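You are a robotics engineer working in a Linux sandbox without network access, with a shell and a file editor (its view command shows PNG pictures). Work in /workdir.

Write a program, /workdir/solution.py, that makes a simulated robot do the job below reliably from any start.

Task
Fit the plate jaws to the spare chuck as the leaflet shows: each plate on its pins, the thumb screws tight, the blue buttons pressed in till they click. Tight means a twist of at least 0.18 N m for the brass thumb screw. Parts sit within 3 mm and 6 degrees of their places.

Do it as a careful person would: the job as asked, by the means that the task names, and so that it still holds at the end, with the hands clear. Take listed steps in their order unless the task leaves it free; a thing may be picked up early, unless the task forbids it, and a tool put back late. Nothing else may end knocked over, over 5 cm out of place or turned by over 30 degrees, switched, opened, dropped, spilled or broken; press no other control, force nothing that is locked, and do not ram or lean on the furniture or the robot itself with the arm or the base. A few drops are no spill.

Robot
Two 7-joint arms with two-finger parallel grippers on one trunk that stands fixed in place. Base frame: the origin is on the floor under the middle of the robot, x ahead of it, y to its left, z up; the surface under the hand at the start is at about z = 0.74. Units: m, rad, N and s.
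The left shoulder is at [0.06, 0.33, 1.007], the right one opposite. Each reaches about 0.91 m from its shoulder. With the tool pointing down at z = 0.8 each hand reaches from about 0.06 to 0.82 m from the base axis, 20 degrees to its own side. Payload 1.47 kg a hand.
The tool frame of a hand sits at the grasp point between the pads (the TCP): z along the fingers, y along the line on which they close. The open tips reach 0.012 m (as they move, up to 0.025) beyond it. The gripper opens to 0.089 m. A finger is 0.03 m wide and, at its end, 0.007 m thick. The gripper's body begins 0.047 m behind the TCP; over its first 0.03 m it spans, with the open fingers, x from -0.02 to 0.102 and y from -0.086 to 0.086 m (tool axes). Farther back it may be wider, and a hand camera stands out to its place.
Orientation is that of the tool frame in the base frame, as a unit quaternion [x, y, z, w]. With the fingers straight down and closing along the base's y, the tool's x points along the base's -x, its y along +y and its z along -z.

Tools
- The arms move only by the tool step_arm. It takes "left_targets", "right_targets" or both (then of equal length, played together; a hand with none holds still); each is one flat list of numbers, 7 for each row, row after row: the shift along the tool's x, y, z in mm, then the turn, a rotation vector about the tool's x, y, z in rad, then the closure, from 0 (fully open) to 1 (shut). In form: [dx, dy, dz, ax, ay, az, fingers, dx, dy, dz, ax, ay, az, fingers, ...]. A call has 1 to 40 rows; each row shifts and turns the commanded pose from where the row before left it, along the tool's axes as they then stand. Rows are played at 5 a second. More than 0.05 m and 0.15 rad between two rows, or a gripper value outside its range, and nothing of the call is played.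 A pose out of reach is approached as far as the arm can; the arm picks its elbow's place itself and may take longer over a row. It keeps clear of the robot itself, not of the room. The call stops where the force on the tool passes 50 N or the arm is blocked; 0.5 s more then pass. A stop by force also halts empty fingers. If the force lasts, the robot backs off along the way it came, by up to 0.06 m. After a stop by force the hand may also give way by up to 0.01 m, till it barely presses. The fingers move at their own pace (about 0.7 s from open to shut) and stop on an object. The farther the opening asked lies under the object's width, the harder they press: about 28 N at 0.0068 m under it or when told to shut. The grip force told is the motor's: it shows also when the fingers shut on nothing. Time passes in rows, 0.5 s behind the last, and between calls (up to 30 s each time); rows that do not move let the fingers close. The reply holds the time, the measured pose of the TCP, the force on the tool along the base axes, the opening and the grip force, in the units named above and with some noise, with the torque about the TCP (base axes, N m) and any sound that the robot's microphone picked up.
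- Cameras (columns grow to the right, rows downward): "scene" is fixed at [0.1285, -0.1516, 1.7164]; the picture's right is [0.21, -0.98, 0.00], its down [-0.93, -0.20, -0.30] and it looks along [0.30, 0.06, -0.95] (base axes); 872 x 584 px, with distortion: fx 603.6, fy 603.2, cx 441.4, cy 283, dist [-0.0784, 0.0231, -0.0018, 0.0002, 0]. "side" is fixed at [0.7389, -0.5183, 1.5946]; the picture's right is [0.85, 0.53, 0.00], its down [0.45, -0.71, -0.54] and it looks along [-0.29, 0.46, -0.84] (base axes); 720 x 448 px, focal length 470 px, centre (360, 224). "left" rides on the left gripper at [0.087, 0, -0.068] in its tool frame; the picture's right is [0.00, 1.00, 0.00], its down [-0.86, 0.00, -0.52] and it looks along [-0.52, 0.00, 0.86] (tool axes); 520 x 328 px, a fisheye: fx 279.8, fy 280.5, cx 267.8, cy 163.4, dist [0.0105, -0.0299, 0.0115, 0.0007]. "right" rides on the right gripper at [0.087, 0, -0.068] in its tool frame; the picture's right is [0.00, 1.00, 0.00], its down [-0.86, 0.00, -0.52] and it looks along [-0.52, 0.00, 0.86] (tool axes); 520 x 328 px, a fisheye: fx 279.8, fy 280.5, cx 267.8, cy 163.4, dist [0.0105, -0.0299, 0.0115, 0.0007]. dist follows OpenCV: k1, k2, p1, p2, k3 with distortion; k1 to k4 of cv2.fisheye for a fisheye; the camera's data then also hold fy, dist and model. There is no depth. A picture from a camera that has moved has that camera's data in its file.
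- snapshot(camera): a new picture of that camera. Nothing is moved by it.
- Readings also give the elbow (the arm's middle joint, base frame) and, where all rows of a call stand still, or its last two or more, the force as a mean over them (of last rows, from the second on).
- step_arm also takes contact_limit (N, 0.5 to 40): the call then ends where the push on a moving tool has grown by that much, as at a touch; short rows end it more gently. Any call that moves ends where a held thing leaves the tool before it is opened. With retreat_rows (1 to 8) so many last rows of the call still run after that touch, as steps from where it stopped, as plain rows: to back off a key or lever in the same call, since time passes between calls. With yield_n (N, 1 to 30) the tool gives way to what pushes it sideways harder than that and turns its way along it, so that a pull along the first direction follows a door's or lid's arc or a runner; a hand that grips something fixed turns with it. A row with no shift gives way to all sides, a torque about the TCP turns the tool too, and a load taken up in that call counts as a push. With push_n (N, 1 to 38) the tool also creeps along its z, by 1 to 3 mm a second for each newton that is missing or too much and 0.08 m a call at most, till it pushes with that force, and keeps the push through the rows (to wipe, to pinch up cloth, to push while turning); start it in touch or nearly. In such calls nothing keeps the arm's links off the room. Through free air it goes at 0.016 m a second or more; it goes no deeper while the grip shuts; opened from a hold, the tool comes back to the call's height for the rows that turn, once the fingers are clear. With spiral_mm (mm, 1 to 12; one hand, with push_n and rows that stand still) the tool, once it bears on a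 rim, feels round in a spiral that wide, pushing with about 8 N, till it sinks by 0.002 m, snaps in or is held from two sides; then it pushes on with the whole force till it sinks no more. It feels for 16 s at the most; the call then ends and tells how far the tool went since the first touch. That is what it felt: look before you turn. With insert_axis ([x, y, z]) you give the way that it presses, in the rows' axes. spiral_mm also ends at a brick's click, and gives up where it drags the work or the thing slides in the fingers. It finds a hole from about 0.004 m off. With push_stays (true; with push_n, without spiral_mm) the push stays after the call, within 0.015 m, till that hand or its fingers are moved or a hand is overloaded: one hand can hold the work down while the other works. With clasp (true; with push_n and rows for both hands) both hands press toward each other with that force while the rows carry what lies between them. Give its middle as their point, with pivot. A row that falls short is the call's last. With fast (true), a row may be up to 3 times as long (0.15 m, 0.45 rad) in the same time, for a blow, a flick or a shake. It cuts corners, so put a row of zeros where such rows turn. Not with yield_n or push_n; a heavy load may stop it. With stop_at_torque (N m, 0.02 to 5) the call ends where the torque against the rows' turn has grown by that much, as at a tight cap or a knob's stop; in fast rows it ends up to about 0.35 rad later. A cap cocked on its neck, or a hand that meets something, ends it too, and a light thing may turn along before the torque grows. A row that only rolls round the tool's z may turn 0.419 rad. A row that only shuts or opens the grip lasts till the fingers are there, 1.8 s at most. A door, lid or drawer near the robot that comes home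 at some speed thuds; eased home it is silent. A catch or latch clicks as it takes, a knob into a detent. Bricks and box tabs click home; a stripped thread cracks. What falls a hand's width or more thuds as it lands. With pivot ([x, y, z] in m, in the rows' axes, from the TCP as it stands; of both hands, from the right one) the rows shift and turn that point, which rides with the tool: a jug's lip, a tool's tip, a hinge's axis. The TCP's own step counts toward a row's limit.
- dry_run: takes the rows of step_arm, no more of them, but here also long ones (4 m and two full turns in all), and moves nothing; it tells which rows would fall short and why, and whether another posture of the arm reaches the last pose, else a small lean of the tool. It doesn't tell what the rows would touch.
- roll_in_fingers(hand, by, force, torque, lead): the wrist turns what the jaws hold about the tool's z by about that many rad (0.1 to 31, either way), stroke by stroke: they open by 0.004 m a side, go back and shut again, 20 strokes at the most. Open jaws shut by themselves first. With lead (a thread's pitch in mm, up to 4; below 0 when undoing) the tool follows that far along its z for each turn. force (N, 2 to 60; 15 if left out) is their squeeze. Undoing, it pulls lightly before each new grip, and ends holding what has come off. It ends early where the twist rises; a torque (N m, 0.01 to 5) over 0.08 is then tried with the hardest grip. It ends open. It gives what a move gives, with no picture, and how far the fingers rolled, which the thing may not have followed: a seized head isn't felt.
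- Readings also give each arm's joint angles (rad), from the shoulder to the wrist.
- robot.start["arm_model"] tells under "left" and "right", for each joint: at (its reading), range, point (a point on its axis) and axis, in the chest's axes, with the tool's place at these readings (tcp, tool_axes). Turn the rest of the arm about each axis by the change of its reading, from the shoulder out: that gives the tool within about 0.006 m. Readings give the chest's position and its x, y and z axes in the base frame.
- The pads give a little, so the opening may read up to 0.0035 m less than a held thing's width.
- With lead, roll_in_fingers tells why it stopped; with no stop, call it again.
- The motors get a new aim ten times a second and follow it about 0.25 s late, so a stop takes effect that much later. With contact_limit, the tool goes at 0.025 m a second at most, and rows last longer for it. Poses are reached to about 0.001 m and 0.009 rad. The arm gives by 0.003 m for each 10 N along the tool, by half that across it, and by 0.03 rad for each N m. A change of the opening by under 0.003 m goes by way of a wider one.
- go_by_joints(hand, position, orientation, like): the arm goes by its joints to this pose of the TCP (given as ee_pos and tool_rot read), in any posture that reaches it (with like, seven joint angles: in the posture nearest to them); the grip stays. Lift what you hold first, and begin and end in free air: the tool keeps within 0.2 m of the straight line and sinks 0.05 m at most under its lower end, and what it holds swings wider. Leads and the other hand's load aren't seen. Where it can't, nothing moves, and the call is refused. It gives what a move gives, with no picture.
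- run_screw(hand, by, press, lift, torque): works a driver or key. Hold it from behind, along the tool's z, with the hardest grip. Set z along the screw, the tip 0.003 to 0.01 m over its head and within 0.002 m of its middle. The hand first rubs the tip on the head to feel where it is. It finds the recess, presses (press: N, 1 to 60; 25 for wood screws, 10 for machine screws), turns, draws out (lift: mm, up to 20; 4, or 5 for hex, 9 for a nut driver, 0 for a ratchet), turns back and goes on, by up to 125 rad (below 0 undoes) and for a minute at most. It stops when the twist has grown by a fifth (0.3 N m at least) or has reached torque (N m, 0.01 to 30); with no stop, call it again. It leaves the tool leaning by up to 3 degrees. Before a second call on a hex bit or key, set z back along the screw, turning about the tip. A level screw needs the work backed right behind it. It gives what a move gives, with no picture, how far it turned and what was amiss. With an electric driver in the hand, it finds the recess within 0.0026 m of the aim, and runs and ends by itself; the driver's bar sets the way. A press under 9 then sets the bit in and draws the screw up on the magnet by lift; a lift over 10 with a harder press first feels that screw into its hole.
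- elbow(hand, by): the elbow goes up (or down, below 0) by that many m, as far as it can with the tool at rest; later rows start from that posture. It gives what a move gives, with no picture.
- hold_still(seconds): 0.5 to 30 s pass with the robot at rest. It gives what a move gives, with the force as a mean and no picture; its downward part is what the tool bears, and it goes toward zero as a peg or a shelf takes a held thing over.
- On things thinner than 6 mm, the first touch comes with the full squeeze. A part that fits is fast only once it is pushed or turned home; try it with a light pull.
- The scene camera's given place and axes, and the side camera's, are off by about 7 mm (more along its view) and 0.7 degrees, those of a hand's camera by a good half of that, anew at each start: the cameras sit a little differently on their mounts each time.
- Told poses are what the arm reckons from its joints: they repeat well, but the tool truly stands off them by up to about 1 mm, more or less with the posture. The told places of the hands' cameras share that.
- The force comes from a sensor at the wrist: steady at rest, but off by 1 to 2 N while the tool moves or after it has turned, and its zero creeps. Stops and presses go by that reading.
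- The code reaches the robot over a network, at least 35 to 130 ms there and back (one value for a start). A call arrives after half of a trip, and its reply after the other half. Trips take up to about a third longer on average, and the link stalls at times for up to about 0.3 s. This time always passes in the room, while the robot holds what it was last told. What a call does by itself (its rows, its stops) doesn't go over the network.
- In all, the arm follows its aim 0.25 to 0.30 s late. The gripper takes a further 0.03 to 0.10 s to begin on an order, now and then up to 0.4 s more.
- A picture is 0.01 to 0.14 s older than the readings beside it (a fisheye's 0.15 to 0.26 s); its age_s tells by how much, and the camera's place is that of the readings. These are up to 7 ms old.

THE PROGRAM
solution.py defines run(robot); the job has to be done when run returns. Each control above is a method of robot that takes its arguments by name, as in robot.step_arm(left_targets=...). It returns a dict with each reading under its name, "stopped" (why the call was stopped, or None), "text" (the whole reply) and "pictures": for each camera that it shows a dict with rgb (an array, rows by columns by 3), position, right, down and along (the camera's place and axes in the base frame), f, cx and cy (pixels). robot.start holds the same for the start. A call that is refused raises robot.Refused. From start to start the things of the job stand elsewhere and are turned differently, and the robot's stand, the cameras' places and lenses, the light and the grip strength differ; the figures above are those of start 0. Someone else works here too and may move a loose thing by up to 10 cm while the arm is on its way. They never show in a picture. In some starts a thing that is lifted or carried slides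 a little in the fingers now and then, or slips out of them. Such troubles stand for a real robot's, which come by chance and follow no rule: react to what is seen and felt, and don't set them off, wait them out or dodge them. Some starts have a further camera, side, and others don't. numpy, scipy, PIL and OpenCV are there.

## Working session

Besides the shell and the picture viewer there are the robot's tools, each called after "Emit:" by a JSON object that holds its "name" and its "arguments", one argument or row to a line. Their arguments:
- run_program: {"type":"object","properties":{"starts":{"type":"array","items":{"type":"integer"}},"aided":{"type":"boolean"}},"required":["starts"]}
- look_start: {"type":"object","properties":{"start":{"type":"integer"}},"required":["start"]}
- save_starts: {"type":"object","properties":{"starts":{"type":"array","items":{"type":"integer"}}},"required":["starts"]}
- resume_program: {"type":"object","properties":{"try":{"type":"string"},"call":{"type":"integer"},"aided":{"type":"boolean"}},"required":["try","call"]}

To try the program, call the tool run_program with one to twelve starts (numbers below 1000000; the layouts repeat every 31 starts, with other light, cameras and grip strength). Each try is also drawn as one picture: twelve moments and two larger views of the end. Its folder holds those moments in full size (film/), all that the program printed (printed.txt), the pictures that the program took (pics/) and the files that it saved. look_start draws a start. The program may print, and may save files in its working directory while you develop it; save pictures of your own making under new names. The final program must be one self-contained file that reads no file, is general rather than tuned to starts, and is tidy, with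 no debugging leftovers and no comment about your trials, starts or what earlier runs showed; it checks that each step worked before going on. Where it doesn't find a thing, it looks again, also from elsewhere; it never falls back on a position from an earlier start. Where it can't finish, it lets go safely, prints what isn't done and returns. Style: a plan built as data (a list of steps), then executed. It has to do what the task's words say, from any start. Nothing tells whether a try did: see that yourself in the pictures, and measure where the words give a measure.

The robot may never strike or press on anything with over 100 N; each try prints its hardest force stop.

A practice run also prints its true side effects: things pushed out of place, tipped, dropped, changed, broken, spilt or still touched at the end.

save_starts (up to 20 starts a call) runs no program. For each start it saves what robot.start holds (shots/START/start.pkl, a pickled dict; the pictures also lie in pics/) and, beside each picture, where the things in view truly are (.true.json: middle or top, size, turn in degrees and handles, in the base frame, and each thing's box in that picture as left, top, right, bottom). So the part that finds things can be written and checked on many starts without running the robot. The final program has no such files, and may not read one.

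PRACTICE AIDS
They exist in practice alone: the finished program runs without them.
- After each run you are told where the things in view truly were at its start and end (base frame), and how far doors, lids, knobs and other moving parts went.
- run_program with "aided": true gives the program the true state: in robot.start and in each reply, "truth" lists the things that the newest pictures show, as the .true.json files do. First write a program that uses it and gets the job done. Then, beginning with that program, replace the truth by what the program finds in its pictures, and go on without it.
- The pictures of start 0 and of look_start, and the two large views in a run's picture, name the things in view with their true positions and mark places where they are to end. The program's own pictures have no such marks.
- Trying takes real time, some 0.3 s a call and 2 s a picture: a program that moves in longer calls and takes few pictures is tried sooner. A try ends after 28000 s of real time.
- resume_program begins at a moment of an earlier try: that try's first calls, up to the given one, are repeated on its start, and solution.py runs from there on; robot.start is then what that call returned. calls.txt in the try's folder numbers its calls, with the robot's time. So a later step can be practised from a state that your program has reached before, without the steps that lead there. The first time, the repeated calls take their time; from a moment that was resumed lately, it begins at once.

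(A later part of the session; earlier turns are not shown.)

```bash
cd /workdir && cat src/e_parts.py src/f_plates.py
```

```text
# ---------------------------------------------------------------- finding screws and buttons

OUTLINE_NORMALS = circle(48)[:25]
SPOKES = 32


def off_outline(sections, centres, axes, eyes, rays):
    """By how much each ray passes outside the part's outline; poses along the first axis, rays along the second."""
    end_on = axes @ rays.T
    side_on = np.sqrt(np.maximum(1 - end_on ** 2, 1e-8))
    offsets = eyes - centres[:, None]
    offsets = offsets - (offsets * rays).sum(axis=-1, keepdims=True) * rays
    along = (offsets * axes[:, None]).sum(axis=-1) / side_on
    beside = np.sqrt(np.maximum((offsets ** 2).sum(axis=-1) - along ** 2, 0))
    cos, sin = OUTLINE_NORMALS.T
    lengthwise = side_on[..., None] * cos
    round_about = np.sqrt(1 - lengthwise ** 2)
    reach = along[..., None] * cos + beside[..., None] * sin
    return np.min([(reach - np.maximum(t0 * lengthwise + r0 * round_about, t1 * lengthwise + r1 * round_about)).max(axis=-1)
                   for t0, t1, r0, r1 in sections], axis=0)


def coloured(kind):
    """The sections that have the part's colour: all but the steel shank."""
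    return kind.looks, *kind.sections[1:-1]


def outlines(kind):
    """The outlines that show as edges: of the coloured body, and of either face of the head."""
    t0, t1, r0, r1 = kind.looks
    return coloured(kind), [(t0, t0, r0, r0)], [(t1, t1, r1, r1)]


def edges_in(view, part, which, within=None, held=False):
    """Edge points near one of the part's outlines, or else where its colour ends: eye, ray, weight, which."""
    kind, sections = part.kind, outlines(part.kind)[which]
    middle = part.at(sections[0][0]) if which else part.centre
    sight = middle - view.eye
    pixel_size = np.linalg.norm(sight) / view.focal[0]
    radii = np.arange(3 * MM, kind.radius + 9 * MM, pixel_size / 3)
    spokes = circle(SPOKES) @ across(unit(sight))
    points = middle + spokes[:, None] * radii[:, None]
    pixels = view.project(points)
    colours = cv2.remap(view.rgb.astype(np.float32), *pixels.astype(np.float32).transpose(2, 0, 1), cv2.INTER_CUBIC)
    steps = np.linalg.norm(cv2.GaussianBlur(np.gradient(colours, axis=1), (0, 0), 1.5, sigmaY=0.01), axis=2) * 3
    tint, index = sample(view.tint(kind), pixels), np.arange(len(radii))
    beyond = tint[:, np.minimum(index + 6, index[-1])]
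    before = np.max([tint[:, np.maximum(index - back, 0)] for back in (3, 6, 9)], axis=0)
    likely = np.sqrt(steps) * (beyond if which else 1 - beyond)
    if within:
        rays = unit(points[:, ::6] - view.eye).reshape(-1, 3)
        off = off_outline(sections, part.centre[None], part.axis[None], view.eye, rays).reshape(len(spokes), -1)
        off = np.array([np.interp(radii, radii[::6], row, right=1) for row in off])
        likely *= (0.4 + 0.6 * before) * np.exp(-0.5 * (off / within) ** 2)
    else:
        likely *= before
    likely[:, 1:-1] *= (steps[:, 1:-1] >= steps[:, :-2]) & (steps[:, 1:-1] >= steps[:, 2:])
    likely[:, [0, -1]] = 0
    rows, best = np.arange(len(spokes)), likely.argmax(axis=1)
    ends, pixels = points[rows, best], pixels[rows, best]
    keep = (likely[rows, best] > 1.1) & view.inside(pixels) & (held | (sample(view.fingers(), pixels) == 0))
    rays = unit(ends - view.eye)
    if which:
        keep &= off_outline(coloured(kind), part.centre[None], part.axis[None], view.eye, rays)[0] < -3 * pixel_size
    trust = ramp(likely[rows, best], 0, 3) / (0.2 * MM + 0.3 * pixel_size)
    return np.c_[np.tile(view.eye, (len(rays), 1)), rays, trust, np.full(len(rays), which)][keep]


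def fit_outline(kind, centres, axes, edges, rounds=8, firm=(0.02, 0.02, 0.3)):
    """Fit several poses to the edges at once; firm holds them near their start (per mm aside and up, per rad)."""
    def moved(x):
        return centres + x[:, :3] * MM, unit(axes + (x[:, None, 3:] @ sideways)[:, 0] * 0.1)

    def misses(x):
        poses = moved(x)
        return np.hstack([off_outline(sections, *poses, own[:, :3], own[:, 3:6]) * own[:, 6]
                          for sections, own in groups if len(own)])

    groups = [(sections, edges[edges[:, 7] == which]) for which, sections in enumerate(outlines(kind))]
    sideways, x = across(axes), np.zeros((len(axes), 5))
    stiffness = np.repeat([firm[0], firm[1], firm[2] * 0.1], [2, 1, 2]) ** 2
    for scale in np.geomspace(3, 1, rounds):
        miss = misses(x)
        J = np.stack([(misses(x + step) - miss) / 0.1 for step in 0.1 * np.eye(5)], axis=-1)
        weighted = np.swapaxes(J / (1 + (miss / scale) ** 2)[..., None], 1, 2)
        normal = weighted @ J + np.diag(stiffness + 0.3)
        x -= np.clip(np.linalg.solve(normal, weighted @ miss[..., None] + (stiffness * x)[..., None])[..., 0], -3, 3)
    return *moved(x), 1 / (1 + misses(x) ** 2)


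def shank_shown(views, part):
    """How clearly a steel shank shows where this pose puts it, from 0 up."""
    t0, t1, radius, _ = part.kind.sections[-1]
    contrasts = []
    for view in views:
        line = np.array([part.at(t) for t in np.linspace(t0 + 2 * MM, t1 - MM, 6)])
        rays = unit(line - view.eye)
        behind = rays[0] @ part.axis > 0
        shown = off_outline(coloured(part.kind), part.centre[None], part.axis[None], view.eye, rays)[0] > MM
        sideways = unit(np.cross(rays, part.axis))
        pixels = view.project(line[:, None] + sideways[:, None] * (np.array([-2, -0.6, 0, 0.6, 2]) * radius)[:, None])
        keep = (shown | ~behind) & view.inside(pixels).all(axis=1) & (sample(view.fingers(), pixels).max(axis=1) == 0)
        colours = np.stack([np.log(sample(view.gray, pixels) + 10), *(2 * sample(hue, pixels) for hue in view.hues())], -1)
        steps = np.linalg.norm(colours[:, 1:4, None] - colours[:, None, [0, 4]], axis=-1).min(axis=2).max(axis=1)
        contrasts += list((np.minimum(steps, 0.6) - sample(view.tint(part.kind), pixels[:, 2]) * 0.3 - 0.2)[keep])
    return np.sum(contrasts) / (len(contrasts) + 6)


def rest_gap(part, ground):
    """How far the part floats over what it rests on; below 0, how far it sinks in."""
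    rings = part.slices(5)
    in_hole = np.linalg.norm(ground.holes[:, :2] - part.at(part.kind.tip)[:2], axis=1).min() < 4 * MM
    points = (rings[:-1] if in_hole and part.lean < 25 * DEG else rings).reshape(-1, 3)
    gaps = points[:, 2:] - ground.height(points[:, None, :2] + circle(8) * 3 * MM)
    return float(np.clip(0, gaps.min(), gaps.max(axis=1).min()))


def refine(views, part, held=False, **options):
    """Fit a pose to the edges near its outlines; gives the part and the share of its outline that edges bear out."""
    for within in (2.5 * MM, 1.5 * MM):
        edges = np.vstack([edges_in(view, part, which, within, held) for view in views
                           for which in (0, 1 if (part.centre - view.eye) @ part.axis > 0 else 2)])
        if len(edges) < 12:
            return part, 0.0
        edges = edges[np.argsort(edges[:, 7], kind="stable")]
        centres, axes, agreement = fit_outline(part.kind, part.centre[None], part.axis[None], edges, 5, **options)
        part = Part(part.kind, centres[0], axes[0])
    return part, agreement[0] @ np.where(edges[:, 7] == 0, 1, 0.4) / (SPOKES * len(views))


def fit_part(views, kind, centre, ground):
    """The pose that best explains the colour patch at this place, and how well it does."""
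    rough = Part(kind, centre, -UP)
    edges = np.vstack([edges_in(view, rough, 0) for view in views])
    if len(edges) < 24:
        return rough, 0.0
    axes = unit(np.vstack([-UP, np.c_[circle(5), -np.ones(5)], np.c_[circle(8)[:4], np.zeros(4)]]))
    centres, axes, agreement = fit_outline(kind, np.tile(centre, (len(axes), 1)), axes, edges[::1 + len(edges) // 130])
    order, starts = np.argsort(-agreement.mean(axis=1)), []
    for k in order:
        if (agreement[k].mean() > agreement[order[0]].mean() - 0.12 and len(starts) < 2
                and all(abs(axes[k] @ other.axis) < 0.96 for other in starts)):
            starts.append(Part(kind, centres[k], axes[k]))
    fits = [(*refine(views, Part(kind, start.centre, sense * start.axis)), 0) for start in starts for sense in (1, -1)]
    fits += [(*refine(views, Part(kind, starts[0].centre, axis), firm=(0.02, 0.02, 1000)), 0.04) for axis in (UP, -UP)]

    def merit(fit):
        part, share, bonus = fit
        floating = np.clip(abs(rest_gap(part, ground)) - 1.5 * MM, 0, 6 * MM)
        return share + bonus + 0.5 * shank_shown(views, part) - 40 * floating

    return max(fits, key=merit)[:2]


def showing(views, part, ground):
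    """The views that have a free sight of the part's head."""
    def free(view):
        pixel = view.project(part.centre)
        sight = part.centre + np.linspace(15 * MM, 120 * MM, 22)[:, None] * unit(view.eye - part.centre)
        return (view.inside(pixel, 8) and sample(view.fingers(), pixel[None])[0] == 0
                and np.all(sight[:, 2] > ground.height(sight)))

    return [view for view in views if free(view)]


def find_parts(views, kind, ground, places):
    """The parts of this kind that two or more views show near these places."""
    votes = np.array([view.votes(kind, places) for view in views])
    keep = votes.sum(axis=0) > 0.9
    votes, places, found = votes[:, keep], places[keep], []
    while votes.size and votes.sum(axis=0).max() > 0.9:
        best = votes.sum(axis=0).argmax()
        rough = Part(kind, places[best], -UP)
        voters = [view for view, vote in zip(views, votes[:, best]) if vote > 0.25]
        dazzled = [view for view in showing(views, rough, ground)
                   if view not in voters and sample(view.gray, view.project(rough.centre[None]))[0] > 205]
        part, share = fit_part(voters + dazzled, kind, rough.centre, ground) if len(voters) > 1 else (rough, 0)
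        good = share + 0.25 * np.sort(votes[:, best])[-3:].mean() > 0.62 and abs(rest_gap(part, ground)) < 8 * MM
        votes[:, np.linalg.norm(places - rough.centre, axis=1) < 12 * MM] = 0
        if good and all(np.linalg.norm(part.centre - other.centre) > 12 * MM for other in found):
            found.append(part)
            for view, row in zip(views, votes):
                sight = part.centre - view.eye
                row[np.linalg.norm(np.cross(unit(places - view.eye), sight), axis=1) < kind.radius + 4 * MM] = 0
    return found


def places_over(ground, low, high):
    """Places on a grid between two corners where the middle of a head could be."""
    grid = np.stack(np.meshgrid(*(np.arange(a, b, 4 * MM) for a, b in zip(low, high))), axis=-1).reshape(-1, 2)
    return np.vstack([np.c_[grid, ground.height(grid) + lift] for lift in np.arange(6, 36, 5.5) * MM])


# ---------------------------------------------------------------- finding plates

def fit_plate(views, guess, within=4 * MM, firm=0.0):
    """The pose of the plate whose holes show near this guess, or None; firm holds its height and tilt."""
    for within in (within, 1.5 * MM):
        matches = [(view, *view.match(holes_of(guess), within, guess[:3, :3])) for view in views]
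        matches = [match for match in matches if len(match[1]) >= 2]
        shown = {hole for _, kept, _ in matches for hole in kept}
        if len(shown) < 3 or not shown & {3, 4}:
            return None

        def misses(x):
            holes = holes_of(guess @ nudge(x))[:, :3]
            return np.concatenate([(view.project(holes[kept]) - pixels).ravel() for view, kept, pixels in matches]
                                  + [x[2:5] * (firm + np.array([0, 0.01, 0.01]))])

        fit = least_squares(misses, np.zeros(6), loss="soft_l1", f_scale=0.3)
        guess = guess @ nudge(fit.x)
    return guess if np.quantile(np.abs(fit.fun), 0.7) < 1.0 else None


def plate_guesses(view):
    """Level poses that put a plate's holes on dots of the picture."""
    guesses = []
    for height in in_mm(12, 22, 30, 42, 60, 82):
        dots = view.hit(view.dots(), height)
        tree = cKDTree(dots)
        for i, j in tree.query_pairs(29 * MM):
            middle, along = (dots[i] + dots[j]) / 2, dots[j] - dots[i]
            if np.linalg.norm(along) > 22 * MM and tree.query(middle)[0] < 2 * MM:
                for side in (-1, 1):
                    guess = pose(middle, turn((np.arctan2(along[1], along[0]) + side * np.pi / 2) * UP))
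                    misses = tree.query(holes_of(guess)[:, :3])[0]
                    if misses[3:].min() < 7 * MM:
                        guesses.append((np.minimum(misses, 7 * MM).sum(), guess, view))
    return guesses


def find_plates(views, ground):
    found = []
    for _, guess, view in sorted((guess for view in views for guess in plate_guesses(view)), key=lambda g: g[0]):
        sight = unit(guess[:3, 3] - view.eye)
        if all(np.linalg.norm(np.cross(sight, plate[:3, 3] - view.eye)) > 15 * MM for plate in found):
            plate = fit_plate([view], guess, 7 * MM)
            if plate is not None and plate[2, 2] > 0.7 and -10 * MM < plate[2, 3] < 120 * MM:
                better = fit_plate(views, plate, 5 * MM)
                plate = plate if better is None else better
                if np.quantile(apply(plate, PLATE_OUTLINE)[:, 2] - ground.height(apply(plate, PLATE_OUTLINE)), 0.15) > 3 * MM:
                    found.append(plate)
    return found


def register(view, holes):
    """Correct a view's poses by the known holes that it shows; gives how many those are."""
    for within in (3 * MM, 1.5 * MM):
        kept, pixels = view.match(holes, within)
        if len(kept) < 2:
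            return 0

        def change(x):
            about = pose(view.tool[:3, 3])
            return about @ nudge(x) @ inverse(about)

        def misses(x):
            return np.r_[(view.project(holes[kept, :3], change(x) @ view.camera) - pixels).ravel(), x[:3] * 0.15, x[3:] * 0.06]

        correction = change(least_squares(misses, np.zeros(6), loss="soft_l1", f_scale=0.3).x)
        view.camera, view.tool = correction @ view.camera, correction @ view.tool
    return len(kept)
```

```bash
cd /workdir && cat src/g_grips.py src/h_bench.py
```

```text
# ---------------------------------------------------------------- choosing how to hold a part

BENDS = np.arange(-170, 181, 10) * DEG
OFFSETS = np.array([[x, 0, -depth] for x, depth in
                    product(range(-16, 17, 4), (-9.5, -7.7, -5.5, -3.5, -1.5, 0.5, 2, 3.5, 5.5))]) * MM
STEEPEST = 70 * DEG
FINGER_PLAY = 9 * MM


def skin(rings, step):
    """Points on the sides of a body, given the corners of its cross sections."""
    def between(a, b):
        return np.linspace(a, b, int(np.linalg.norm(b - a, axis=-1).max() / step) + 2)

    return np.vstack([between(ring[k - 1], ring[k]) for pair in zip(rings, rings[1:])
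                      for ring in between(*pair) for k in range(len(ring))])


def box_rings(*sections):
    """Cross sections along the tool's z, each given as z, x from, x to and half its width in mm."""
    return np.array([[[x0, -y, z], [x1, -y, z], [x1, y, z], [x0, y, z]] for z, x0, x1, y in sections]) * MM


HAND_BODY = np.vstack([skin(rings, 9 * MM) for rings in (
    box_rings((-43, 0, 0, 54), (-43, -24, 24, 54), (-75, -28, 28, 54), (-100, -39, 39, 48), (-215, -46, 46, 46)),
    box_rings((-80, -35, -35, 20), (-80, -60, -35, 20), (-122, -60, -35, 20)),
    box_rings((-62, 90, 94, 30), (-73, 25, 100, 30), (-86, 25, 106, 30), (-125, 25, 80, 30)))])


@cache
def hand_points(narrow, wide):
    """A few points on the finger tips, and points on the whole hand, as the fingers move between two openings."""
    rings = finger_rings(narrow)
    rings[:, 2:] = finger_rings(wide)[:, 2:]
    face = rings[0].copy()
    face[2:] = rings[0, 1::-1]
    tips, fingers = skin([face, rings[0]], 4 * MM), np.vstack([skin(rings[:4], 4 * MM), skin(rings[3:], 7 * MM)])
    tips, fingers = (np.unique(np.vstack([points, points * [1, -1, 1]]).round(6), axis=0) for points in (tips, fingers))
    return tips[::3], np.vstack([tips, fingers, HAND_BODY])


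def way_out(poses):
    """The steepest way out from round a part: square to the line on which the fingers close."""
    closing = poses[..., :3, 1]
    return unit(UP - closing * closing[..., 2:])


def room_score(margins):
    return np.where(margins > 0, np.interp(margins, Terrain.MARGINS, (-6, -3, -1.5, -0.5, 0)), -np.inf)


@dataclass(eq=False)
class Holds:
    """Ways to pinch a part, in the tool's frame: its axis by bend; its centre and a score by bend and offset."""
    width: float
    axes: np.ndarray
    centres: np.ndarray
    firmness: np.ndarray

    @classmethod
    def pinching(cls, kind, width, axes, along, contacts, doubt=0):
        """The holds at a place along the axis; contacts are the points round it that the pads could touch."""
        reach = tip_reach(width)
        middles = OFFSETS + reach * UP
        touched = middles[:, None] + contacts[:, None]
        inside = np.minimum(PAD_HALF_WIDTH - np.abs(touched[..., 0]), reach - touched[..., 2])
        surfaces = np.array([Part(kind, -along * axis, axis).slices().reshape(-1, 3) for axis in axes])
        too_wide = np.where(np.abs(surfaces[..., 1]) > width / 2 + 0.5 * MM, surfaces[..., 2], np.inf).min(axis=1)
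        usable = (inside.max(axis=-1) > 2.5 * MM) & (too_wide[:, None] + OFFSETS[:, 2] > MM)
        firmness = np.where(usable, 8 * np.sqrt(ramp(inside, 0, 4 * MM).mean(axis=-1)) - 8 - doubt, -np.inf)
        return cls(width, axes, middles - along * axes[:, None], firmness)

    @classmethod
    def only(cls, held, width):
        return cls(width, held.axis[None], held.centre[None, None], np.zeros((1, 1)))

    def poses(self, part):
        """The poses of the hand, by bend, offset and roll about the part's axis."""
        def frames(sides, axes):
            sides, axes = np.broadcast_arrays(sides, axes)
            return np.stack([np.cross(sides, axes), sides, axes], axis=-1)

        level = unit(np.cross(UP, part.axis) + [0, 1e-6, 0])
        rolled = frames(circle(24) @ [level, np.cross(part.axis, level)], part.axis)
        turns = rolled @ np.swapaxes(frames(across(self.axes)[:, 0], self.axes), 1, 2)[:, None, None]
        poses = np.tile(np.eye(4), (*self.firmness.shape, len(rolled), 1, 1))
        poses[..., :3, :3] = turns
        poses[..., :3, 3] = part.centre - (turns @ self.centres[:, :, None, :, None])[..., 0]
        return poses


@cache
def holds_for(kind):
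    """A part is held across its head; in tight places also across its shank or by the faces of its head."""
    (t0, t1, radius, _), (s0, s1, thin, _) = kind.sections[0], kind.sections[-1]
    bent, line = np.c_[np.sin(BENDS), 0 * BENDS, np.cos(BENDS)], np.linspace(-0.45, 0.45, 9)[:, None]
    ring = np.insert(circle(12), 1, 0, axis=1) * 0.85 * radius
    return (Holds.pinching(kind, 2 * radius, bent, 0, bent[:, None] * line * (t1 - t0)),
            Holds.pinching(kind, 2 * thin, bent, (s0 + s1) / 2, bent[:, None] * line * (s1 - s0), 2),
            Holds.pinching(kind, t1 - t0, np.array([[0, 1.0, 0], [0, -1.0, 0]]), 0, np.array([ring, ring]), 1))


class Grips:
    """The scored poses of one hand round a part. The costly checks are made only for those that would be chosen."""

    def __init__(self, arm, terrain, part, holds):
        self.arm, self.terrain, self.poses = arm, terrain, holds.poses(part)
        tips, self.body = hand_points(holds.width, holds.width + FINGER_PLAY)
        tilts, rolls = np.arccos(np.clip(-self.poses[..., 2, 2], -1, 1)), np.abs(self.poses[..., 2, 1])
        twists = wrap(hand_yaw(self.poses) - arm.bearing(part.centre))
        self.ease = -(tilts / (60 * DEG)) ** 2 - (tilts / (55 * DEG)) ** 6 - 3 * rolls - 0.02 * twists ** 2
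        self.ease -= 4 * arm.distrust(self.poses)
        self.scores = np.full(tilts.shape, -np.inf)
        some = (tilts < STEEPEST) & (rolls < 0.75) & (self.poses[..., 2, 0] > -0.66) & np.isfinite(holds.firmness)[..., None]
        self.scores[some] = self.ease[some] + room_score(terrain.clearance(self.poses[some], tips))
        self.checked = set()

    def check(self, bend, offset):
        """Check the best roll for this hold; gives its pose if that had been done before."""
        roll = self.scores[bend, offset].argmax()
        if (bend, roll) in self.checked:
            return self.poses[bend, offset, roll]
        self.checked.add((bend, roll))
        some = np.flatnonzero(np.isfinite(self.scores[bend, :, roll]))
        poses = self.poses[bend, some, roll]
        margins = self.terrain.clearance(poses, self.body)
        for back in in_mm(8, 20, 40) if abs(poses[0, 2, 1]) > 0.02 else ():
            margins = np.minimum(margins, self.terrain.clearance(shifted(poses, back * way_out(poses)), self.body))
        if margins.any() and not self.arm.can_work_at(poses[margins.argmax()], self.terrain):
            margins = 0 * margins
        self.scores[bend, some, roll] = self.ease[bend, some, roll] + room_score(margins)
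        return None


def best_hold(values, least, *ends):
    """The hold that scores best with its grips at each end: the score and the poses, or None under the least score."""
    while True:
        totals = values + sum(grips.scores.max(axis=2) for grips in ends)
        best = np.unravel_index(totals.argmax(), totals.shape)
        if totals[best] <= least:
            return None
        poses = [grips.check(*best) for grips in ends]
        if all(T is not None for T in poses):
            return totals[best], *poses


def standing(kind, hole, depth):
    """A part that stands with its tip this deep in a hole."""
    return Part(kind, hole[:3] + (kind.tip - depth) * UP, -UP)


def set_down(kind, place, axis):
    """A part with this axis just over a flat place."""
    return Part(kind, place + (MM - Part(kind, np.zeros(3), axis).slices()[..., 2].min()) * UP, axis)


@dataclass
class Move:
    risk: float
    arm: Arm
    part: Part
    grip: np.ndarray
    width: float
    target: Part
    rest: Part


class Router:
    """Finds the least risky way for a part to a hole. On the way it may be set down at stops, to be gripped anew."""
    LEAST, EASY, MOST = 3.0, 8.5, 70.0
    # At the racks' edges, where a steep hand has room: x, y and the direction of the part's tip.
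    FLAT_PLACES = ((89, -232, 90), (-21, -249, 90), (-73, -249, 90), (-110, -161, 0), (-110, -213, 0), (89, -138, -90))

    def __init__(self, arms, terrain, goal):
        self.arms, self.terrain, self.goal, self.known = arms, terrain, goal, {}
        kind = goal.kind

        def crowding(place, reach):
            around = place[:2] + np.vstack([circle(32) * r for r in np.arange(0, reach, 3 * MM)])
            return np.mean(terrain.height(around) > place[2] + MM)

        holes = SCREW_RACK if kind is SCREW else np.vstack([BUTTON_RACK, SCREW_RACK])
        holes = sorted((hole for hole in holes if not crowding(hole, 18 * MM)), key=lambda hole: crowding(hole, 70 * MM))
        stands, beds, tops = [standing(kind, hole, 0.6 * (kind.tip - kind.shoulder)) for hole in holes], [], []
        for x, y, heading in self.FLAT_PLACES:
            place = np.array([x * MM, y * MM, (SCREW_RACK if x > 30 else BUTTON_RACK)[0, 2]])
            tip = turn(heading * DEG * UP)[:, 0]
            if not crowding(place + 8 * MM * tip, 24 * MM):
                bed, top = set_down(kind, place, tip), set_down(kind, place + 5 * MM * tip, UP)
                beds.append((bed, bed, set_down(kind, place - 3 * MM * tip, unit(tip + 0.47 * UP))))
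                tops.append((top, top))
        # A stop is the pose in which the part comes to rest, then the poses in which it may be let go.
        self.stops = [(stand, stand) for stand in stands], beds, tops

    def remembered(self, make, *key):
            self.known[key] = make(*key)

    def move(self, part, target, most):
        """The best single move under this risk; the head's sides and the first arm are preferred."""
        best, bend = None, 21 * DEG if target is self.goal else np.pi
        for holds, arm in product(holds_for(part.kind)[:1 if target.lean < 45 * DEG else None], self.arms):
            values = np.where(holds.axes[:, 2:] >= np.cos(bend), holds.firmness, -np.inf) - self.LEAST
            ends = [self.remembered(Grips, arm, self.terrain, part, holds)] if values.max() > -most else []
            if ends and best_hold(values, -most, *ends):
                found = best_hold(values, -most, *ends, self.remembered(Grips, arm, self.terrain, target, holds))
                if found:
                    best, most = Move(-found[0], arm, part, found[1], holds.width, target, target), -found[0] - 2.5
        return best

    def route(self, part, levels=3, direct=True):
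        """The first move of the best way by so many levels of stops, with the risk of the whole way; or None."""
        best = self.move(part, self.goal, self.MOST) if direct else None
        for level, stops in enumerate(self.stops[:levels]):
            tried = 0
            for rest, *targets in stops:
                if tried == 2 or (best and best.risk < (2 * level + 2) * self.LEAST + 1):
                    break
                onward = self.remembered(self.route, rest, level, level == 0)
                for target in targets[:1 if part.lean < 120 * DEG else 2] if onward else ():
                    move = self.move(part, target, (best.risk - 1 if best else self.MOST) - onward.risk)
                    if move:
                        best = replace(move, risk=move.risk + onward.risk, rest=rest)
                tried += bool(onward and best)
        return best


# ---------------------------------------------------------------- the bench

PARKING = {"right": pose([0.30, -0.50, 1.03], hand_turn(90 * DEG)), "left": pose([0.30, 0.50, 1.03], hand_turn(-90 * DEG))}
NO_LOAD = np.zeros((0, 3))

# Sights as x and y of what is looked at, the hand's yaw and tilt, and the camera's distance; in mm and degrees.
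SURVEYS = {"right": ((20, -230, 90, 25, 270), (-70, -200, 90, 10, 230), (110, -200, 90, 10, 230), (20, -20, 90, 25, 280),
                     (90, -110, 0, 20, 270), (-60, -110, 0, 20, 270), (100, -10, -90, 10, 260), (-70, -10, -90, 10, 260),
                     (20, -220, -90, 25, 270)),
           "left": ((10, 200, -90, 25, 280), (0, -40, -90, 20, 250), (0, 0, 0, 15, 280), (0, -70, 90, 0, 260),
                    (0, -30, 90, 10, 210), (10, 160, 90, 20, 280))}
OUTSKIRTS = {"right": ((-70, -360, 90, 20, 280), (150, -340, 90, 20, 280), (170, -180, 0, 35, 290), (-150, -150, 0, 15, 260),
                       (150, -340, -90, 20, 280), (-70, -360, -90, 20, 280)),
             "left": ((-80, 130, 90, 10, 260), (130, 130, 90, 10, 260), (170, 30, 0, 35, 290), (-150, 60, 0, 15, 260),
                      (130, 290, -90, 15, 280), (-80, 290, -90, 15, 280))}


class Bench:
    """What is known of the things on the table, and the looking and travelling over it."""

    def __init__(self, robot):
        self.robot = robot
        self.arms = self.right, self.left = Arm(robot, "right"), Arm(robot, "left")
        self.working = self.right
        self.ground = kit_terrain()
        self.parts, self.plates = [], []
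        self.fitted, self.seated = [], []

    def terrain(self, without=(), seated=None):
        terrain, seated = Terrain(self.ground.heights), self.seated if seated is None else seated
        terrain.holes = np.vstack([FIXED_HOLES, *(holes_of(seat)[[0, 3, 4]] for seat in seated)])
        for thing in self.plates + seated + self.parts + self.fitted:
            if not any(thing is other for other in without):
                (terrain.add_part if isinstance(thing, Part) else terrain.add_plate)(thing)
        return terrain

    def forget(self, thing):
        self.parts, self.plates = ([other for other in things if other is not thing] for things in (self.parts, self.plates))

    def loose(self, kind):
        return [part for part in self.parts if part.kind is kind]

    def missing(self):
        return (len(self.plates + self.seated) < 4
                or any(sum(part.kind is kind for part in self.parts + self.fitted) < kind.count for kind in (SCREW, BUTTON)))

    def park(self, arm):
        self.travel(arm, inverse(arm.board) @ PARKING[arm.side])

    def travel(self, arm, goal, load=NO_LOAD):
        """Go up, over and down to a pose, at the lowest level where the hand and its load clear everything."""
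        if arm is not self.working:
            self.park(self.working)
            self.working = arm
        terrain, start = self.terrain(), arm.pose
        terrain.lift(50 * MM)
        gaps = sorted(round(gap, 3) for gap in (arm.gap, arm.gap if len(load) else (1 - arm.closure) * FULL_GAP))
        body = np.vstack([hand_points(*gaps)[1], load])
        for level in np.arange(min(start[2, 3], goal[2, 3]), 0.42, 12 * MM):
            first, last = (shifted(T, max(level - T[2, 3], 0) * UP) for T in (start, goal))
            corners = [first, arm.eased(first), arm.eased(last), last]
            poses = [T for a, b in zip(corners, corners[1:]) for T in arm.way(arm.board @ a, arm.board @ b, 9 * MM)]
            if terrain.clearance(shifted(inverse(arm.board) @ poses, -10 * MM * UP), body).min() > 5 * MM:
                return arm.fly(*corners, goal, stride=(30 if len(load) else 42) * MM)
        raise Trouble(f"the {arm.side} hand has no free way")

    def look_over(self, arm, sights):
        views, terrain = [], self.terrain()
        arm.set_gap(FULL_GAP, now=False)
        for x, y, yaw, tilt, distance in sights:
            T = arm.looking_at(np.array([x, y, 25]) * MM, yaw * DEG, tilt * DEG, distance * MM)
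            lowered = shifted(T, -15 * MM * UP)[None]
            if arm.reaches(T) and terrain.clearance(lowered, hand_points(FULL_GAP, FULL_GAP)[1])[0] > 5 * MM:
                self.travel(arm, T)
                views.append(arm.look())
        return views

    def find_the_board(self):
        """Find the board roughly, in the first picture or else from places over the table."""
        arm = self.right
        view = arm.view_of(self.robot.start["pictures"]["right"])
        self.left.swing(inverse(self.left.board) @ PARKING["left"])
        for x, y in ((0.45, -0.3), (0.45, -0.15), (0.33, -0.3), (0.55, -0.3), (0.45, -0.45), (0.45, 0.0), (None, None)):
            score, found = find_board(view)
            if score >= 7:
                self.left.board = self.right.board = arm.board @ found
                return
            if x is not None:
                arm.fly(inverse(arm.board) @ pose([x, y, 1.03], hand_turn(0, 25 * DEG)))
                view = arm.look()
        raise Trouble("the board is not to be seen")

    def survey(self):
        """Calibrate both hands' cameras on the board's holes, and find all things."""
        views = []
        for arm in self.arms:
            arm.board = self.right.board
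            own = self.look_over(arm, SURVEYS[arm.side])
            arm.calibrate(own)
            views += own
        add_cloths(self.ground, views)
        add_leaflet(self.ground, views)
        self.take_stock(views)
        self.search(views=views)

    def take_stock(self, views):
        """Note the loose things that these views show; what was known elsewhere is kept."""
        for plate in find_plates(views, self.ground):
            if all(np.linalg.norm(plate[:3, 3] - seat[:3, 3]) > 10 * MM for seat in self.seated):
                if plate[2, 2] > np.cos(3 * DEG):
                    plate = pose(plate[:3, 3], turn(np.arctan2(plate[1, 0], plate[0, 0]) * UP))
                self.plates = [plate] + [old for old in self.plates if np.linalg.norm(old[:3, 3] - plate[:3, 3]) > 30 * MM]
        ground = self.terrain(without=self.parts + self.fitted)
        places = places_over(ground, (TABLE_EDGE - 15 * MM, -0.48), (0.32, 0.42))
        for part in (part for kind in (SCREW, BUTTON) for part in find_parts(views, kind, ground, places)):
            if all(np.linalg.norm(part.centre - other.centre) > 10 * MM for other in self.fitted):
                part.axis = next((axis for axis in (UP, -UP) if angle_between(part.axis, axis) < 4 * DEG), part.axis)
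                self.parts = [part] + [old for old in self.parts if np.linalg.norm(old.centre - part.centre) > 14 * MM]

    def search(self, near=None, views=()):
        """Look for missing things: first round a place, then all over the board, then farther out."""
        rounds = [(arm, sights[arm.side]) for sights in (SURVEYS, OUTSKIRTS)[bool(views):] for arm in self.arms]
        if near is not None:
            arms = self.arms if self.working is self.right else self.arms[::-1]
            x, y = np.clip(near[:2] / MM, (-150, -340), (170, 280))
            rounds[:0] = [(arms[0], [(x, y, yaw, 12, 240) for yaw in (90, 0, -90)]),
                          (arms[0], [(x, y, yaw, 30, 290) for yaw in (-120, -45, 45, 120)])]
        views = list(views)
        for arm, sights in rounds:
            if not self.missing():
                break
            holes = self.terrain().holes
            for view in self.look_over(arm, sights):
                register(view, holes)
                views.append(view)
            if len(views) > 1:
                self.take_stock(views[-15:])

    def confirm(self, arm, part, within=3 * MM):
        """The part as this hand's camera now shows it, if it is still about where it was; else None."""
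        view = arm.look()
        seen, share = refine([view], part, firm=(0.1, 5, 8))
        still = np.linalg.norm(seen.centre - part.centre) < within and angle_between(seen.axis, part.axis) < 12 * DEG
        return seen if still and share > 0.3 else None
```

```bash
cd /workdir && cat src/i_skills.py src/j_plan.py; cat dev/rec.py dev/rep.py
```

```text
# ---------------------------------------------------------------- the work

HOVER = 50 * MM
PLATE_GRIPS = [pose([PLATE_MIDDLE, 0, 13.4 * MM], hand_turn(side * 90 * DEG)) for side in (1, -1)]
PLATE_OPENING = 73 * MM
PECKS = np.vstack([np.zeros((2, 2)), circle(6) * 1.0 * MM, circle(6)[:, ::-1] * 1.9 * MM])
STROKE, SCREW_PITCH, TIGHT = 5.0, 1 * MM, 0.2
SCREW_DEPTHS = {"set in": 10.5 * MM, "home": 17 * MM}


class Fitter(Bench):
    """The steps of the job. Each checks its own result and raises Trouble if that is not right."""

    def __init__(self, robot):
        super().__init__(robot)
        self.taken = None
        self.judged = []

    # ---- taking and letting go

    def take(self, arm, thing, grip, width, load):
        """Close in on a thing from over it, grip it and lift it."""
        self.forget(thing)
        if arm.feel(grip, 5) > 3.5 * MM:
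            arm.failed.append(grip)
            raise Trouble("the hand met something on its way down")
        arm.set_gap(0)
        if not width - 4.5 * MM < arm.gap < width + 3 * MM:
            arm.failed.append(grip)
            raise Trouble(f"the fingers closed to {arm.gap / MM:.0f} mm, not {width / MM:.0f} mm")
        self.taken = arm.pose, load
        if arm.feel(shifted(arm.pose, 20 * MM * UP), 10) > 5 * MM:
            self.taken = None
            arm.failed.append(grip)
            raise Trouble("the thing did not come up")

    def check_hold(self, arm, width):
        if arm.gap < width - 5 * MM:
            raise Trouble("the thing has slipped out of the fingers")

    def release(self, arm, gap):
        self.taken = None
        arm.set_gap(gap)
        arm.fly(shifted(arm.pose, HOVER * way_out(arm.pose)), stride=15 * MM)

    def let_go(self):
        """Set down what the hand still holds where it was taken, open the fingers and rise."""
        arm = self.working
        arm.play()
        if self.taken and arm.gap > 2 * MM:
            (grip, load), self.taken = self.taken, None
            if arm.feel(shifted(arm.pose, 20 * MM * UP), 10) < 5 * MM:
                self.travel(arm, shifted(grip, 20 * MM * UP), load)
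                arm.feel(grip, 4)
        self.release(arm, arm.gap + FINGER_PLAY)

    def recover(self):
        self.let_go()
        self.search(self.working.pose[:3, 3])

    # ---- screws and buttons

    def carry(self, move):
        """Take a part and bring it to the move's target, where it is still held."""
        arm, part = move.arm, move.part
        arm.set_gap(move.width + FINGER_PLAY, now=False)
        self.travel(arm, shifted(move.grip, HOVER * way_out(move.grip)))
        seen = self.confirm(arm, part)
        if seen is None:
            self.forget(part)
            raise Trouble(f"the {part.kind.name} is no longer as it was")
        grip = shifted(move.grip, seen.centre - part.centre)
        held = part.moved(inverse(move.grip))
        self.take(arm, part, grip, move.width, held.slices().reshape(-1, 3))
        held.centre += (inverse(self.taken[0]) @ grip)[:3, 3] * [1, 0, 1]
        found = best_hold(np.zeros((1, 1)), -Router.MOST, Grips(arm, self.terrain(), move.target, Holds.only(held, move.width)))
        if found is None:
            raise Trouble(f"the {part.kind.name} cannot be put down as it is held")
        self.travel(arm, shifted(found[1], 28 * MM * UP), self.taken[1])
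        self.check_hold(arm, move.width)
        if move.target.lean > 45 * DEG:
            arm.feel(shifted(found[1], -MM * UP), 3)
        else:
            self.insert(arm, held, move.target)
        self.check_hold(arm, move.width)

    def in_hand(self, view, held):
        """How the part lies in the fingers, as the hand's camera shows it."""
        seen, share = refine([view], held.moved(view.tool), held=True, firm=(0.5, 0.5, 5))
        seen = seen.moved(inverse(view.tool))
        return Part(held.kind, seen.centre, unit(seen.axis * [1, 0, 1])) if share > 0.25 else held

    def insert(self, arm, held, target):
        """Set the held part's tip into the hole under it."""
        kind, holes = target.kind, self.terrain().holes
        near = holes[np.linalg.norm(holes[:, :2] - target.centre[:2], axis=1) < 2 * MM]
        hole = near[near[:, 2].argmax()]
        depth = hole[2] - target.at(kind.tip)[2]

        def sunk():
            return hole[2] - apply(arm.pose, held.at(kind.tip))[2]

        for attempt in range(4):
            view = arm.look()
            held = self.in_hand(view, held)
            kept, pixels = view.match(hole[None], 3 * MM)
            mouth = view.hit(pixels[0], hole[2]) if len(kept) else hole[:3]
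            axis = arm.pose[:3, :3] @ held.axis
            R = turn(unit(np.cross(axis, -UP)) * angle_between(axis, -UP)) @ arm.pose[:3, :3]
            touching = pose(mouth + np.r_[PECKS[2 * attempt], 0] - R @ held.at(kind.tip), R)
            arm.fly(shifted(touching, 6 * MM * UP), stride=12 * MM)
            arm.feel(shifted(touching, -depth * UP), 3)
            if sunk() < 0.5 * depth and not arm.heard("snap"):
                arm.play(rest=2, push_n=8, spiral_mm=3.5, insert_axis=held.axis.tolist())
            if sunk() > 0.5 * depth or arm.heard("snap") or arm.gap < 2 * MM:
                return
            if arm.feel(shifted(touching, 20 * MM * UP), 6) > 5 * MM:
                return
        raise Trouble(f"the {kind.name} does not find its hole")

    def set_aside(self, move):
        """Make a move that ends at a stop on the part's way."""
        self.carry(move)
        self.release(move.arm, move.width + FINGER_PLAY)
        rest = move.rest
        if rest.lean < 45 * DEG:
            rest = Part(rest.kind, rest.at(0.4 * (rest.kind.tip - rest.kind.shoulder)), rest.axis)
            seen = self.confirm(move.arm, rest)
            self.parts[:0] = [rest] if seen else []
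        self.search(rest.centre)

    def make_ready(self, goals):
        """Stand in the racks all parts that could not be taken straight to a hole once the plates are on."""
        seats = [seat_of(jaw * 90 * DEG) for jaw in range(4)]
        self.parts.sort(key=lambda part: -round(part.lean))
        for _ in range(40):
            part = next((part for part in self.parts if part not in self.judged), None)
            if part is None:
                return
            goal, move = goals[part.kind], None
            if not Router(self.arms, self.terrain(self.parts + self.plates, seats), goal).move(part, goal, Router.EASY):
                move = Router(self.arms, self.terrain([part]), goal).route(part, direct=False)
            if move is None or np.linalg.norm(move.rest.centre - part.centre) < 10 * MM:
                self.judged.append(part)
            else:
                self.set_aside(move)

    def choose(self, goal):
        """The next move that brings a part nearer to this hole, or else frees one."""
        if not self.loose(goal.kind):
            self.search()
        parts = sorted(self.loose(goal.kind), key=lambda part: np.linalg.norm(part.centre - goal.centre))
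        if not parts:
            raise Trouble(f"no {goal.kind.name} is to be seen")
        routers = []
        for part in parts:
            routers.append(Router(self.arms, self.terrain([part]), goal))
            move = routers[-1].move(part, goal, Router.EASY)
            if move:
                return move
        moves = [move for router, part in zip(routers, parts) if (move := router.route(part))]
        if moves:
            return min(moves, key=lambda move: move.risk)
        for other in self.parts:
            if any(0 < np.linalg.norm(other.centre - part.centre) < 70 * MM for part in parts):
                move = Router(self.arms, self.terrain([other]), replace(goal, kind=other.kind)).route(other, direct=False)
                if move:
                    return move
        self.forget(parts[0])
        raise Trouble(f"no {goal.kind.name} can be gripped where it lies")

    def bring(self, goal):
        """Bring a part into its hole; gives the arm, which still holds it."""
        for _ in range(8):
            move = self.choose(goal)
            if move.target is goal:
                self.carry(move)
                return move.arm
            self.set_aside(move)
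        raise Trouble(f"the {goal.kind.name} gets no nearer to its hole")

    def press_button(self, hole):
        goal = standing(BUTTON, hole, BUTTON.tip - BUTTON.shoulder)
        arm = self.bring(goal)
        for push in (12, 20):
            if not arm.heard("snap"):
                arm.play(rest=2, push_n=push, spiral_mm=1, insert_axis=(-arm.pose[2, :3]).tolist())
        if not arm.heard("snap") and arm.feel(shifted(arm.pose, 6 * MM * UP), 3) < 3 * MM:
            raise Trouble("the button did not click")
        self.release(arm, 2 * BUTTON.radius + FINGER_PLAY)
        if not self.confirm(arm, goal):
            raise Trouble("the button does not show in its place")
        self.fitted.append(goal)

    def fit_screw(self, hole):
        goal, home = (standing(SCREW, hole, depth) for depth in SCREW_DEPTHS.values())
        there = [part for part in self.loose(SCREW) if np.linalg.norm((part.centre - hole[:3])[:2]) < 4 * MM]
        if not there:
            self.release(self.bring(goal), 2 * SCREW.radius + FINGER_PLAY)
        screw = there[0] if there else goal
        self.parts[:0] = [] if there else [screw]
        self.tighten(screw, home)
        self.fitted.append(home)

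    def tighten(self, screw, home):
        """Turn a screw that stands in its hole, stroke by stroke, until the fingers slip round it."""
        opening = 2 * SCREW.radius + FINGER_PLAY
        place = home.at(4.5 * MM - tip_reach(2 * SCREW.radius))
        arms = self.arms if self.working is self.right else self.arms[::-1]
        starts = ((arm, pose(place, hand_turn(arm.bearing(place) + STROKE / 2))) for arm in arms)
        arm, start = next(((arm, T) for arm, T in starts if arm.reaches(shifted(T, HOVER * UP))), (None, None))
        if arm is None:
            raise Trouble("no hand reaches the screw")
        arm.set_gap(opening, now=False)
        self.travel(arm, shifted(start, HOVER * UP))
        seen = self.confirm(arm, screw, 4 * MM)
        self.forget(screw)
        if seen is None:
            raise Trouble("the screw does not stand in its hole")
        start = shifted(start, 0.5 * (seen.centre - home.centre) * [1, 1, 0])
        if arm.feel(start, 5) > 3 * MM:
            raise Trouble("the hand met something on its way to the screw")
        forth = [arm.aim @ pose(share * STROKE / (2 * np.pi) * 1.2 * SCREW_PITCH * UP, turn(share * STROKE * UP))
                 for share in np.linspace(0, 1, 13)]
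        twists, back = [arm.reading("ft_torque")[2]], []
        for _ in range(14):
            if arm.play([*back, 1.0, *forth[1:]], rest=2)["stopped"]:
                raise Trouble(f"the turning was stopped: {arm.reply['stopped']}")
            self.check_hold(arm, 2 * SCREW.radius)
            back = [closure_for(opening), *forth[-2::-1], None]
            twists.append(arm.reading("ft_torque")[2])
            if twists[-1] - np.median(twists[:5]) > 0.6 * TIGHT and self.twist_held(arm) - np.mean(twists[:5]) > TIGHT:
                self.release(arm, opening)
                if not self.confirm(arm, home):
                    raise Trouble("the screw is tight but does not show in its place")
                return
        raise Trouble("the screw does not get tight")

    @staticmethod
    def twist_held(arm):
        """The mean twist on the wrist while the shut fingers creep on round the screw."""
        twists = []
        for _ in range(5):
            arm.play([arm.aim @ pose(R=turn(0.02 * UP))], rest=0)
            twists.append(arm.reading("ft_torque")[2])
        return np.mean(twists)

    # ---- plates

    def choose_plate(self, seat):
        """The arm, the plate and the grip on it with the most room, both where it lies and on its seat."""
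        if not self.plates:
            self.search()
        body, choices = hand_points(PLATE_WIDTH, PLATE_OPENING)[1], []
        for plate in self.plates:
            terrain = self.terrain([plate])
            for (cost, arm), grip in product(((0, self.left), (2, self.right)), PLATE_GRIPS):
                ends = np.array([plate @ grip, shifted(seat @ grip, 3 * MM * UP)])
                if all(arm.can_work_at(T, terrain) for T in ends):
                    score = room_score(terrain.clearance(shifted(ends, MM * UP), body)).sum() - 4 * arm.distrust(ends[0])
                    twists = wrap(hand_yaw(ends) - [arm.bearing(T[:3, 3]) for T in ends])
                    choices.append((score - cost - 0.05 * np.ptp(twists) - np.linalg.norm(plate[:2, 3]), arm, plate, grip))
        if not choices or max(choice[0] for choice in choices) == -np.inf:
            raise Trouble("no plate can be gripped")
        return max(choices, key=lambda choice: choice[0])[1:]

    def fit_jaw_plate(self, seat):
        arm, plate, grip = self.choose_plate(seat)
        arm.set_gap(PLATE_OPENING, now=False)
        self.travel(arm, shifted(plate @ grip, HOVER * UP))
        seen = fit_plate([arm.look()], plate, 5 * MM, firm=1)
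        if seen is None:
            self.forget(plate)
            raise Trouble("the plate is no longer where it was")
        held = inverse(grip)
        load = apply(held, np.vstack([PLATE_OUTLINE, PLATE_OUTLINE - PLATE_THICKNESS * UP]))
        self.take(arm, plate, seen @ grip, PLATE_WIDTH, load)
        self.travel(arm, shifted(seat @ grip, 28 * MM * UP), load)
        seated = self.set_on_pins(arm, held, seat)
        # The plate's weight lies over the jaw's end, so it is left leaning inwards on its pins.
        inwards = shifted(seated, -2.5 * MM * seat[:3, 0])
        arm.move(shifted(inwards, 1.5 * MM * UP), rest=1)
        arm.move(shifted(inwards, -1.5 * MM * UP), rest=1)
        arm.set_gap(PLATE_WIDTH + 4 * MM)
        self.release(arm, PLATE_WIDTH + 13 * MM)
        if not self.sits_well(arm.look(), seat):
            raise Trouble("the plate does not sit level on its pins")
        self.seated.append(seat)

    def set_on_pins(self, arm, held, seat):
        """Line the held plate up by sight and lower it, until it goes down over its pins; gives the tool's pose there."""
        holes = self.terrain().holes
        for attempt, peck in enumerate(np.vstack([PECKS[:1], PECKS])):
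            self.check_hold(arm, PLATE_WIDTH)
            view = arm.look()
            register(view, holes)
            seen = next((seen for within in (4 * MM, 9 * MM)
                         if (seen := fit_plate([view], view.tool @ held, within)) is not None), None)
            if seen is None:
                raise Trouble("the plate has shifted too far in the fingers")
            held = inverse(view.tool) @ seen
            seated = shifted(seat, np.r_[peck, 0]) @ inverse(seen) @ arm.pose
            arm.fly(shifted(seated, 13 * MM * UP), stride=10 * MM)
            if attempt:
                arm.feel(shifted(seated, -5 * MM * UP), 12)
                if arm.pose[2, 3] - seated[2, 3] < 0.5 * PIN_HEIGHT:
                    return pose([*arm.pose[:2, 3], seated[2, 3]], arm.pose[:3, :3])
                arm.fly(shifted(seated, 13 * MM * UP), stride=10 * MM)
        raise Trouble("the plate does not go onto its pins")

    def sits_well(self, view, seat):
        register(view, self.terrain().holes)
        seen = fit_plate([view], seat)
        return (seen is not None and np.linalg.norm(seen[:3, 3] - seat[:3, 3]) < 2.5 * MM
                and np.linalg.norm(turn_vector(seat[:3, :3].T @ seen[:3, :3])) < 3.5 * DEG)

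    def withdraw(self):
        self.working.set_gap(FULL_GAP, now=False)
        self.park(self.working)


# ---------------------------------------------------------------- the plan

JAWS = {"left": 90 * DEG, "right": -90 * DEG, "far": 0.0, "near": 180 * DEG}
TRIES = 8


@dataclass
class Step:
    name: str
    action: callable
    arguments: tuple = ()


def make_plan(fitter):
    """The leaflet's steps in its order, after the looking and the laying ready."""
    seats = {name: seat_of(jaw) for name, jaw in JAWS.items()}
    holes = {name: holes_of(seat) for name, seat in seats.items()}
    samples = {SCREW: standing(SCREW, holes["right"][0], SCREW_DEPTHS["set in"]),
               BUTTON: standing(BUTTON, holes["right"][3], BUTTON.tip - BUTTON.shoulder)}
    return [
        Step("find the board", fitter.find_the_board),
        Step("find the plates, screws and buttons", fitter.survey),
        Step("stand awkward screws and buttons in the racks", fitter.make_ready, (samples,)),
        *(Step(f"set a plate on the pins of the {name} jaw", fitter.fit_jaw_plate, (seats[name],)) for name in JAWS),
        *(Step(f"tighten a thumb screw in the {name} plate", fitter.fit_screw, (holes[name][0],)) for name in JAWS),
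        *(Step(f"press button {number} into the {name} plate", fitter.press_button, (holes[name][2 + number],))
          for name in ("far", "right", "left", "near") for number in (1, 2)),
        Step("take the hands clear", fitter.withdraw),
    ]


def carry_out(step, fitter):
    """Try a step until it has worked; after each trouble, let go and look again."""
    for attempt in range(TRIES):
        try:
            if attempt:
                fitter.recover()
            step.action(*step.arguments)
            return True
        except (Trouble, fitter.robot.Refused) as trouble:
            print(f"{step.name}: {trouble}")
    return False


def run(robot):
    fitter = Fitter(robot)
    plan = make_plan(fitter)
    for index, step in enumerate(plan):
        if not carry_out(step, fitter):
            for action in (fitter.let_go, fitter.withdraw):
                with suppress(Trouble, robot.Refused):
                    action()
            print("Not done:", *(step.name for step in plan[index:-1]), sep="\n  ")
            return
        print("Done:", step.name)
import pickle, time, traceback
np.set_printoptions(precision=2, suppress=True, linewidth=200)
class Rec:
    def __init__(s, robot):
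        s.r=robot; s.start=robot.start; s.Refused=robot.Refused; s.log=[('start',{},robot.start)]; s.t0=time.time(); s.extra={}
    def __getattr__(s, name):
        def f(**k):
            r=getattr(s.r,name)(**k); s.log.append((name,k,r))
            if r.get('stopped') or r.get('heard'): print('   [%d] %s stopped=%s heard=%s'%(len(s.log)-1,name,r.get('stopped'),r.get('heard')))
            return r
        return f
    def dump(s):
        pickle.dump((s.log,s.extra),open('log.pkl','wb'))
        print('calls',len(s.log),'real',round(time.time()-s.t0))
def recorded(fn):
    def run(robot):
        r=Rec(robot)
        try: fn(r)
        except Exception: print(traceback.format_exc())
        finally: r.dump()
    return run
def show(a,tag=''):
    T=a.pose
    print('[%d] %-10s p'%(len(a.robot.log)-1,tag),T[:3,3]*1e3,'yaw %.2f'%(hand_yaw(T[:3,:3])/DEG),'lean',T[:2,2]/DEG,'F',a.force,'T',a.reading('ft_torque'),'gap %.1f'%(a.gap*1e3),'t',a.reply.get('t'))
import sys,glob; sys.path[:0]=['dev','.']
from lib import *
from util import *
np.set_printoptions(precision=2, suppress=True, linewidth=200)
def getlog(run):
    return pickle.load(open(glob.glob('/workdir/runs/'+run+'*')[0]+'/log.pkl','rb'))
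class Fake:
    def __init__(s,start): s.start=start
def views_of(log,arms,want=None):
    out={}
    for i,(n,k,r) in enumerate(log):
        if n=='snapshot':
            if k['camera'] in arms and (want is None or i in want): out[i]=(k['camera'],arms[k['camera']].view_of(r['pictures'][k['camera']]))
        elif 'left_ee_pos' in r:
            for a in arms.values(): a.reply=r
    return out
def arms_of(log,extra=None):
    f=Fake(log[0][2]); arms={s:Arm(f,s) for s in ('left','right')}
    if extra:
        for s,c in (('left','L'),('right','R')):
            if c+'b' in extra: arms[s].board=extra[c+'b']; arms[s].mount=extra[c+'m']
    return arms
```

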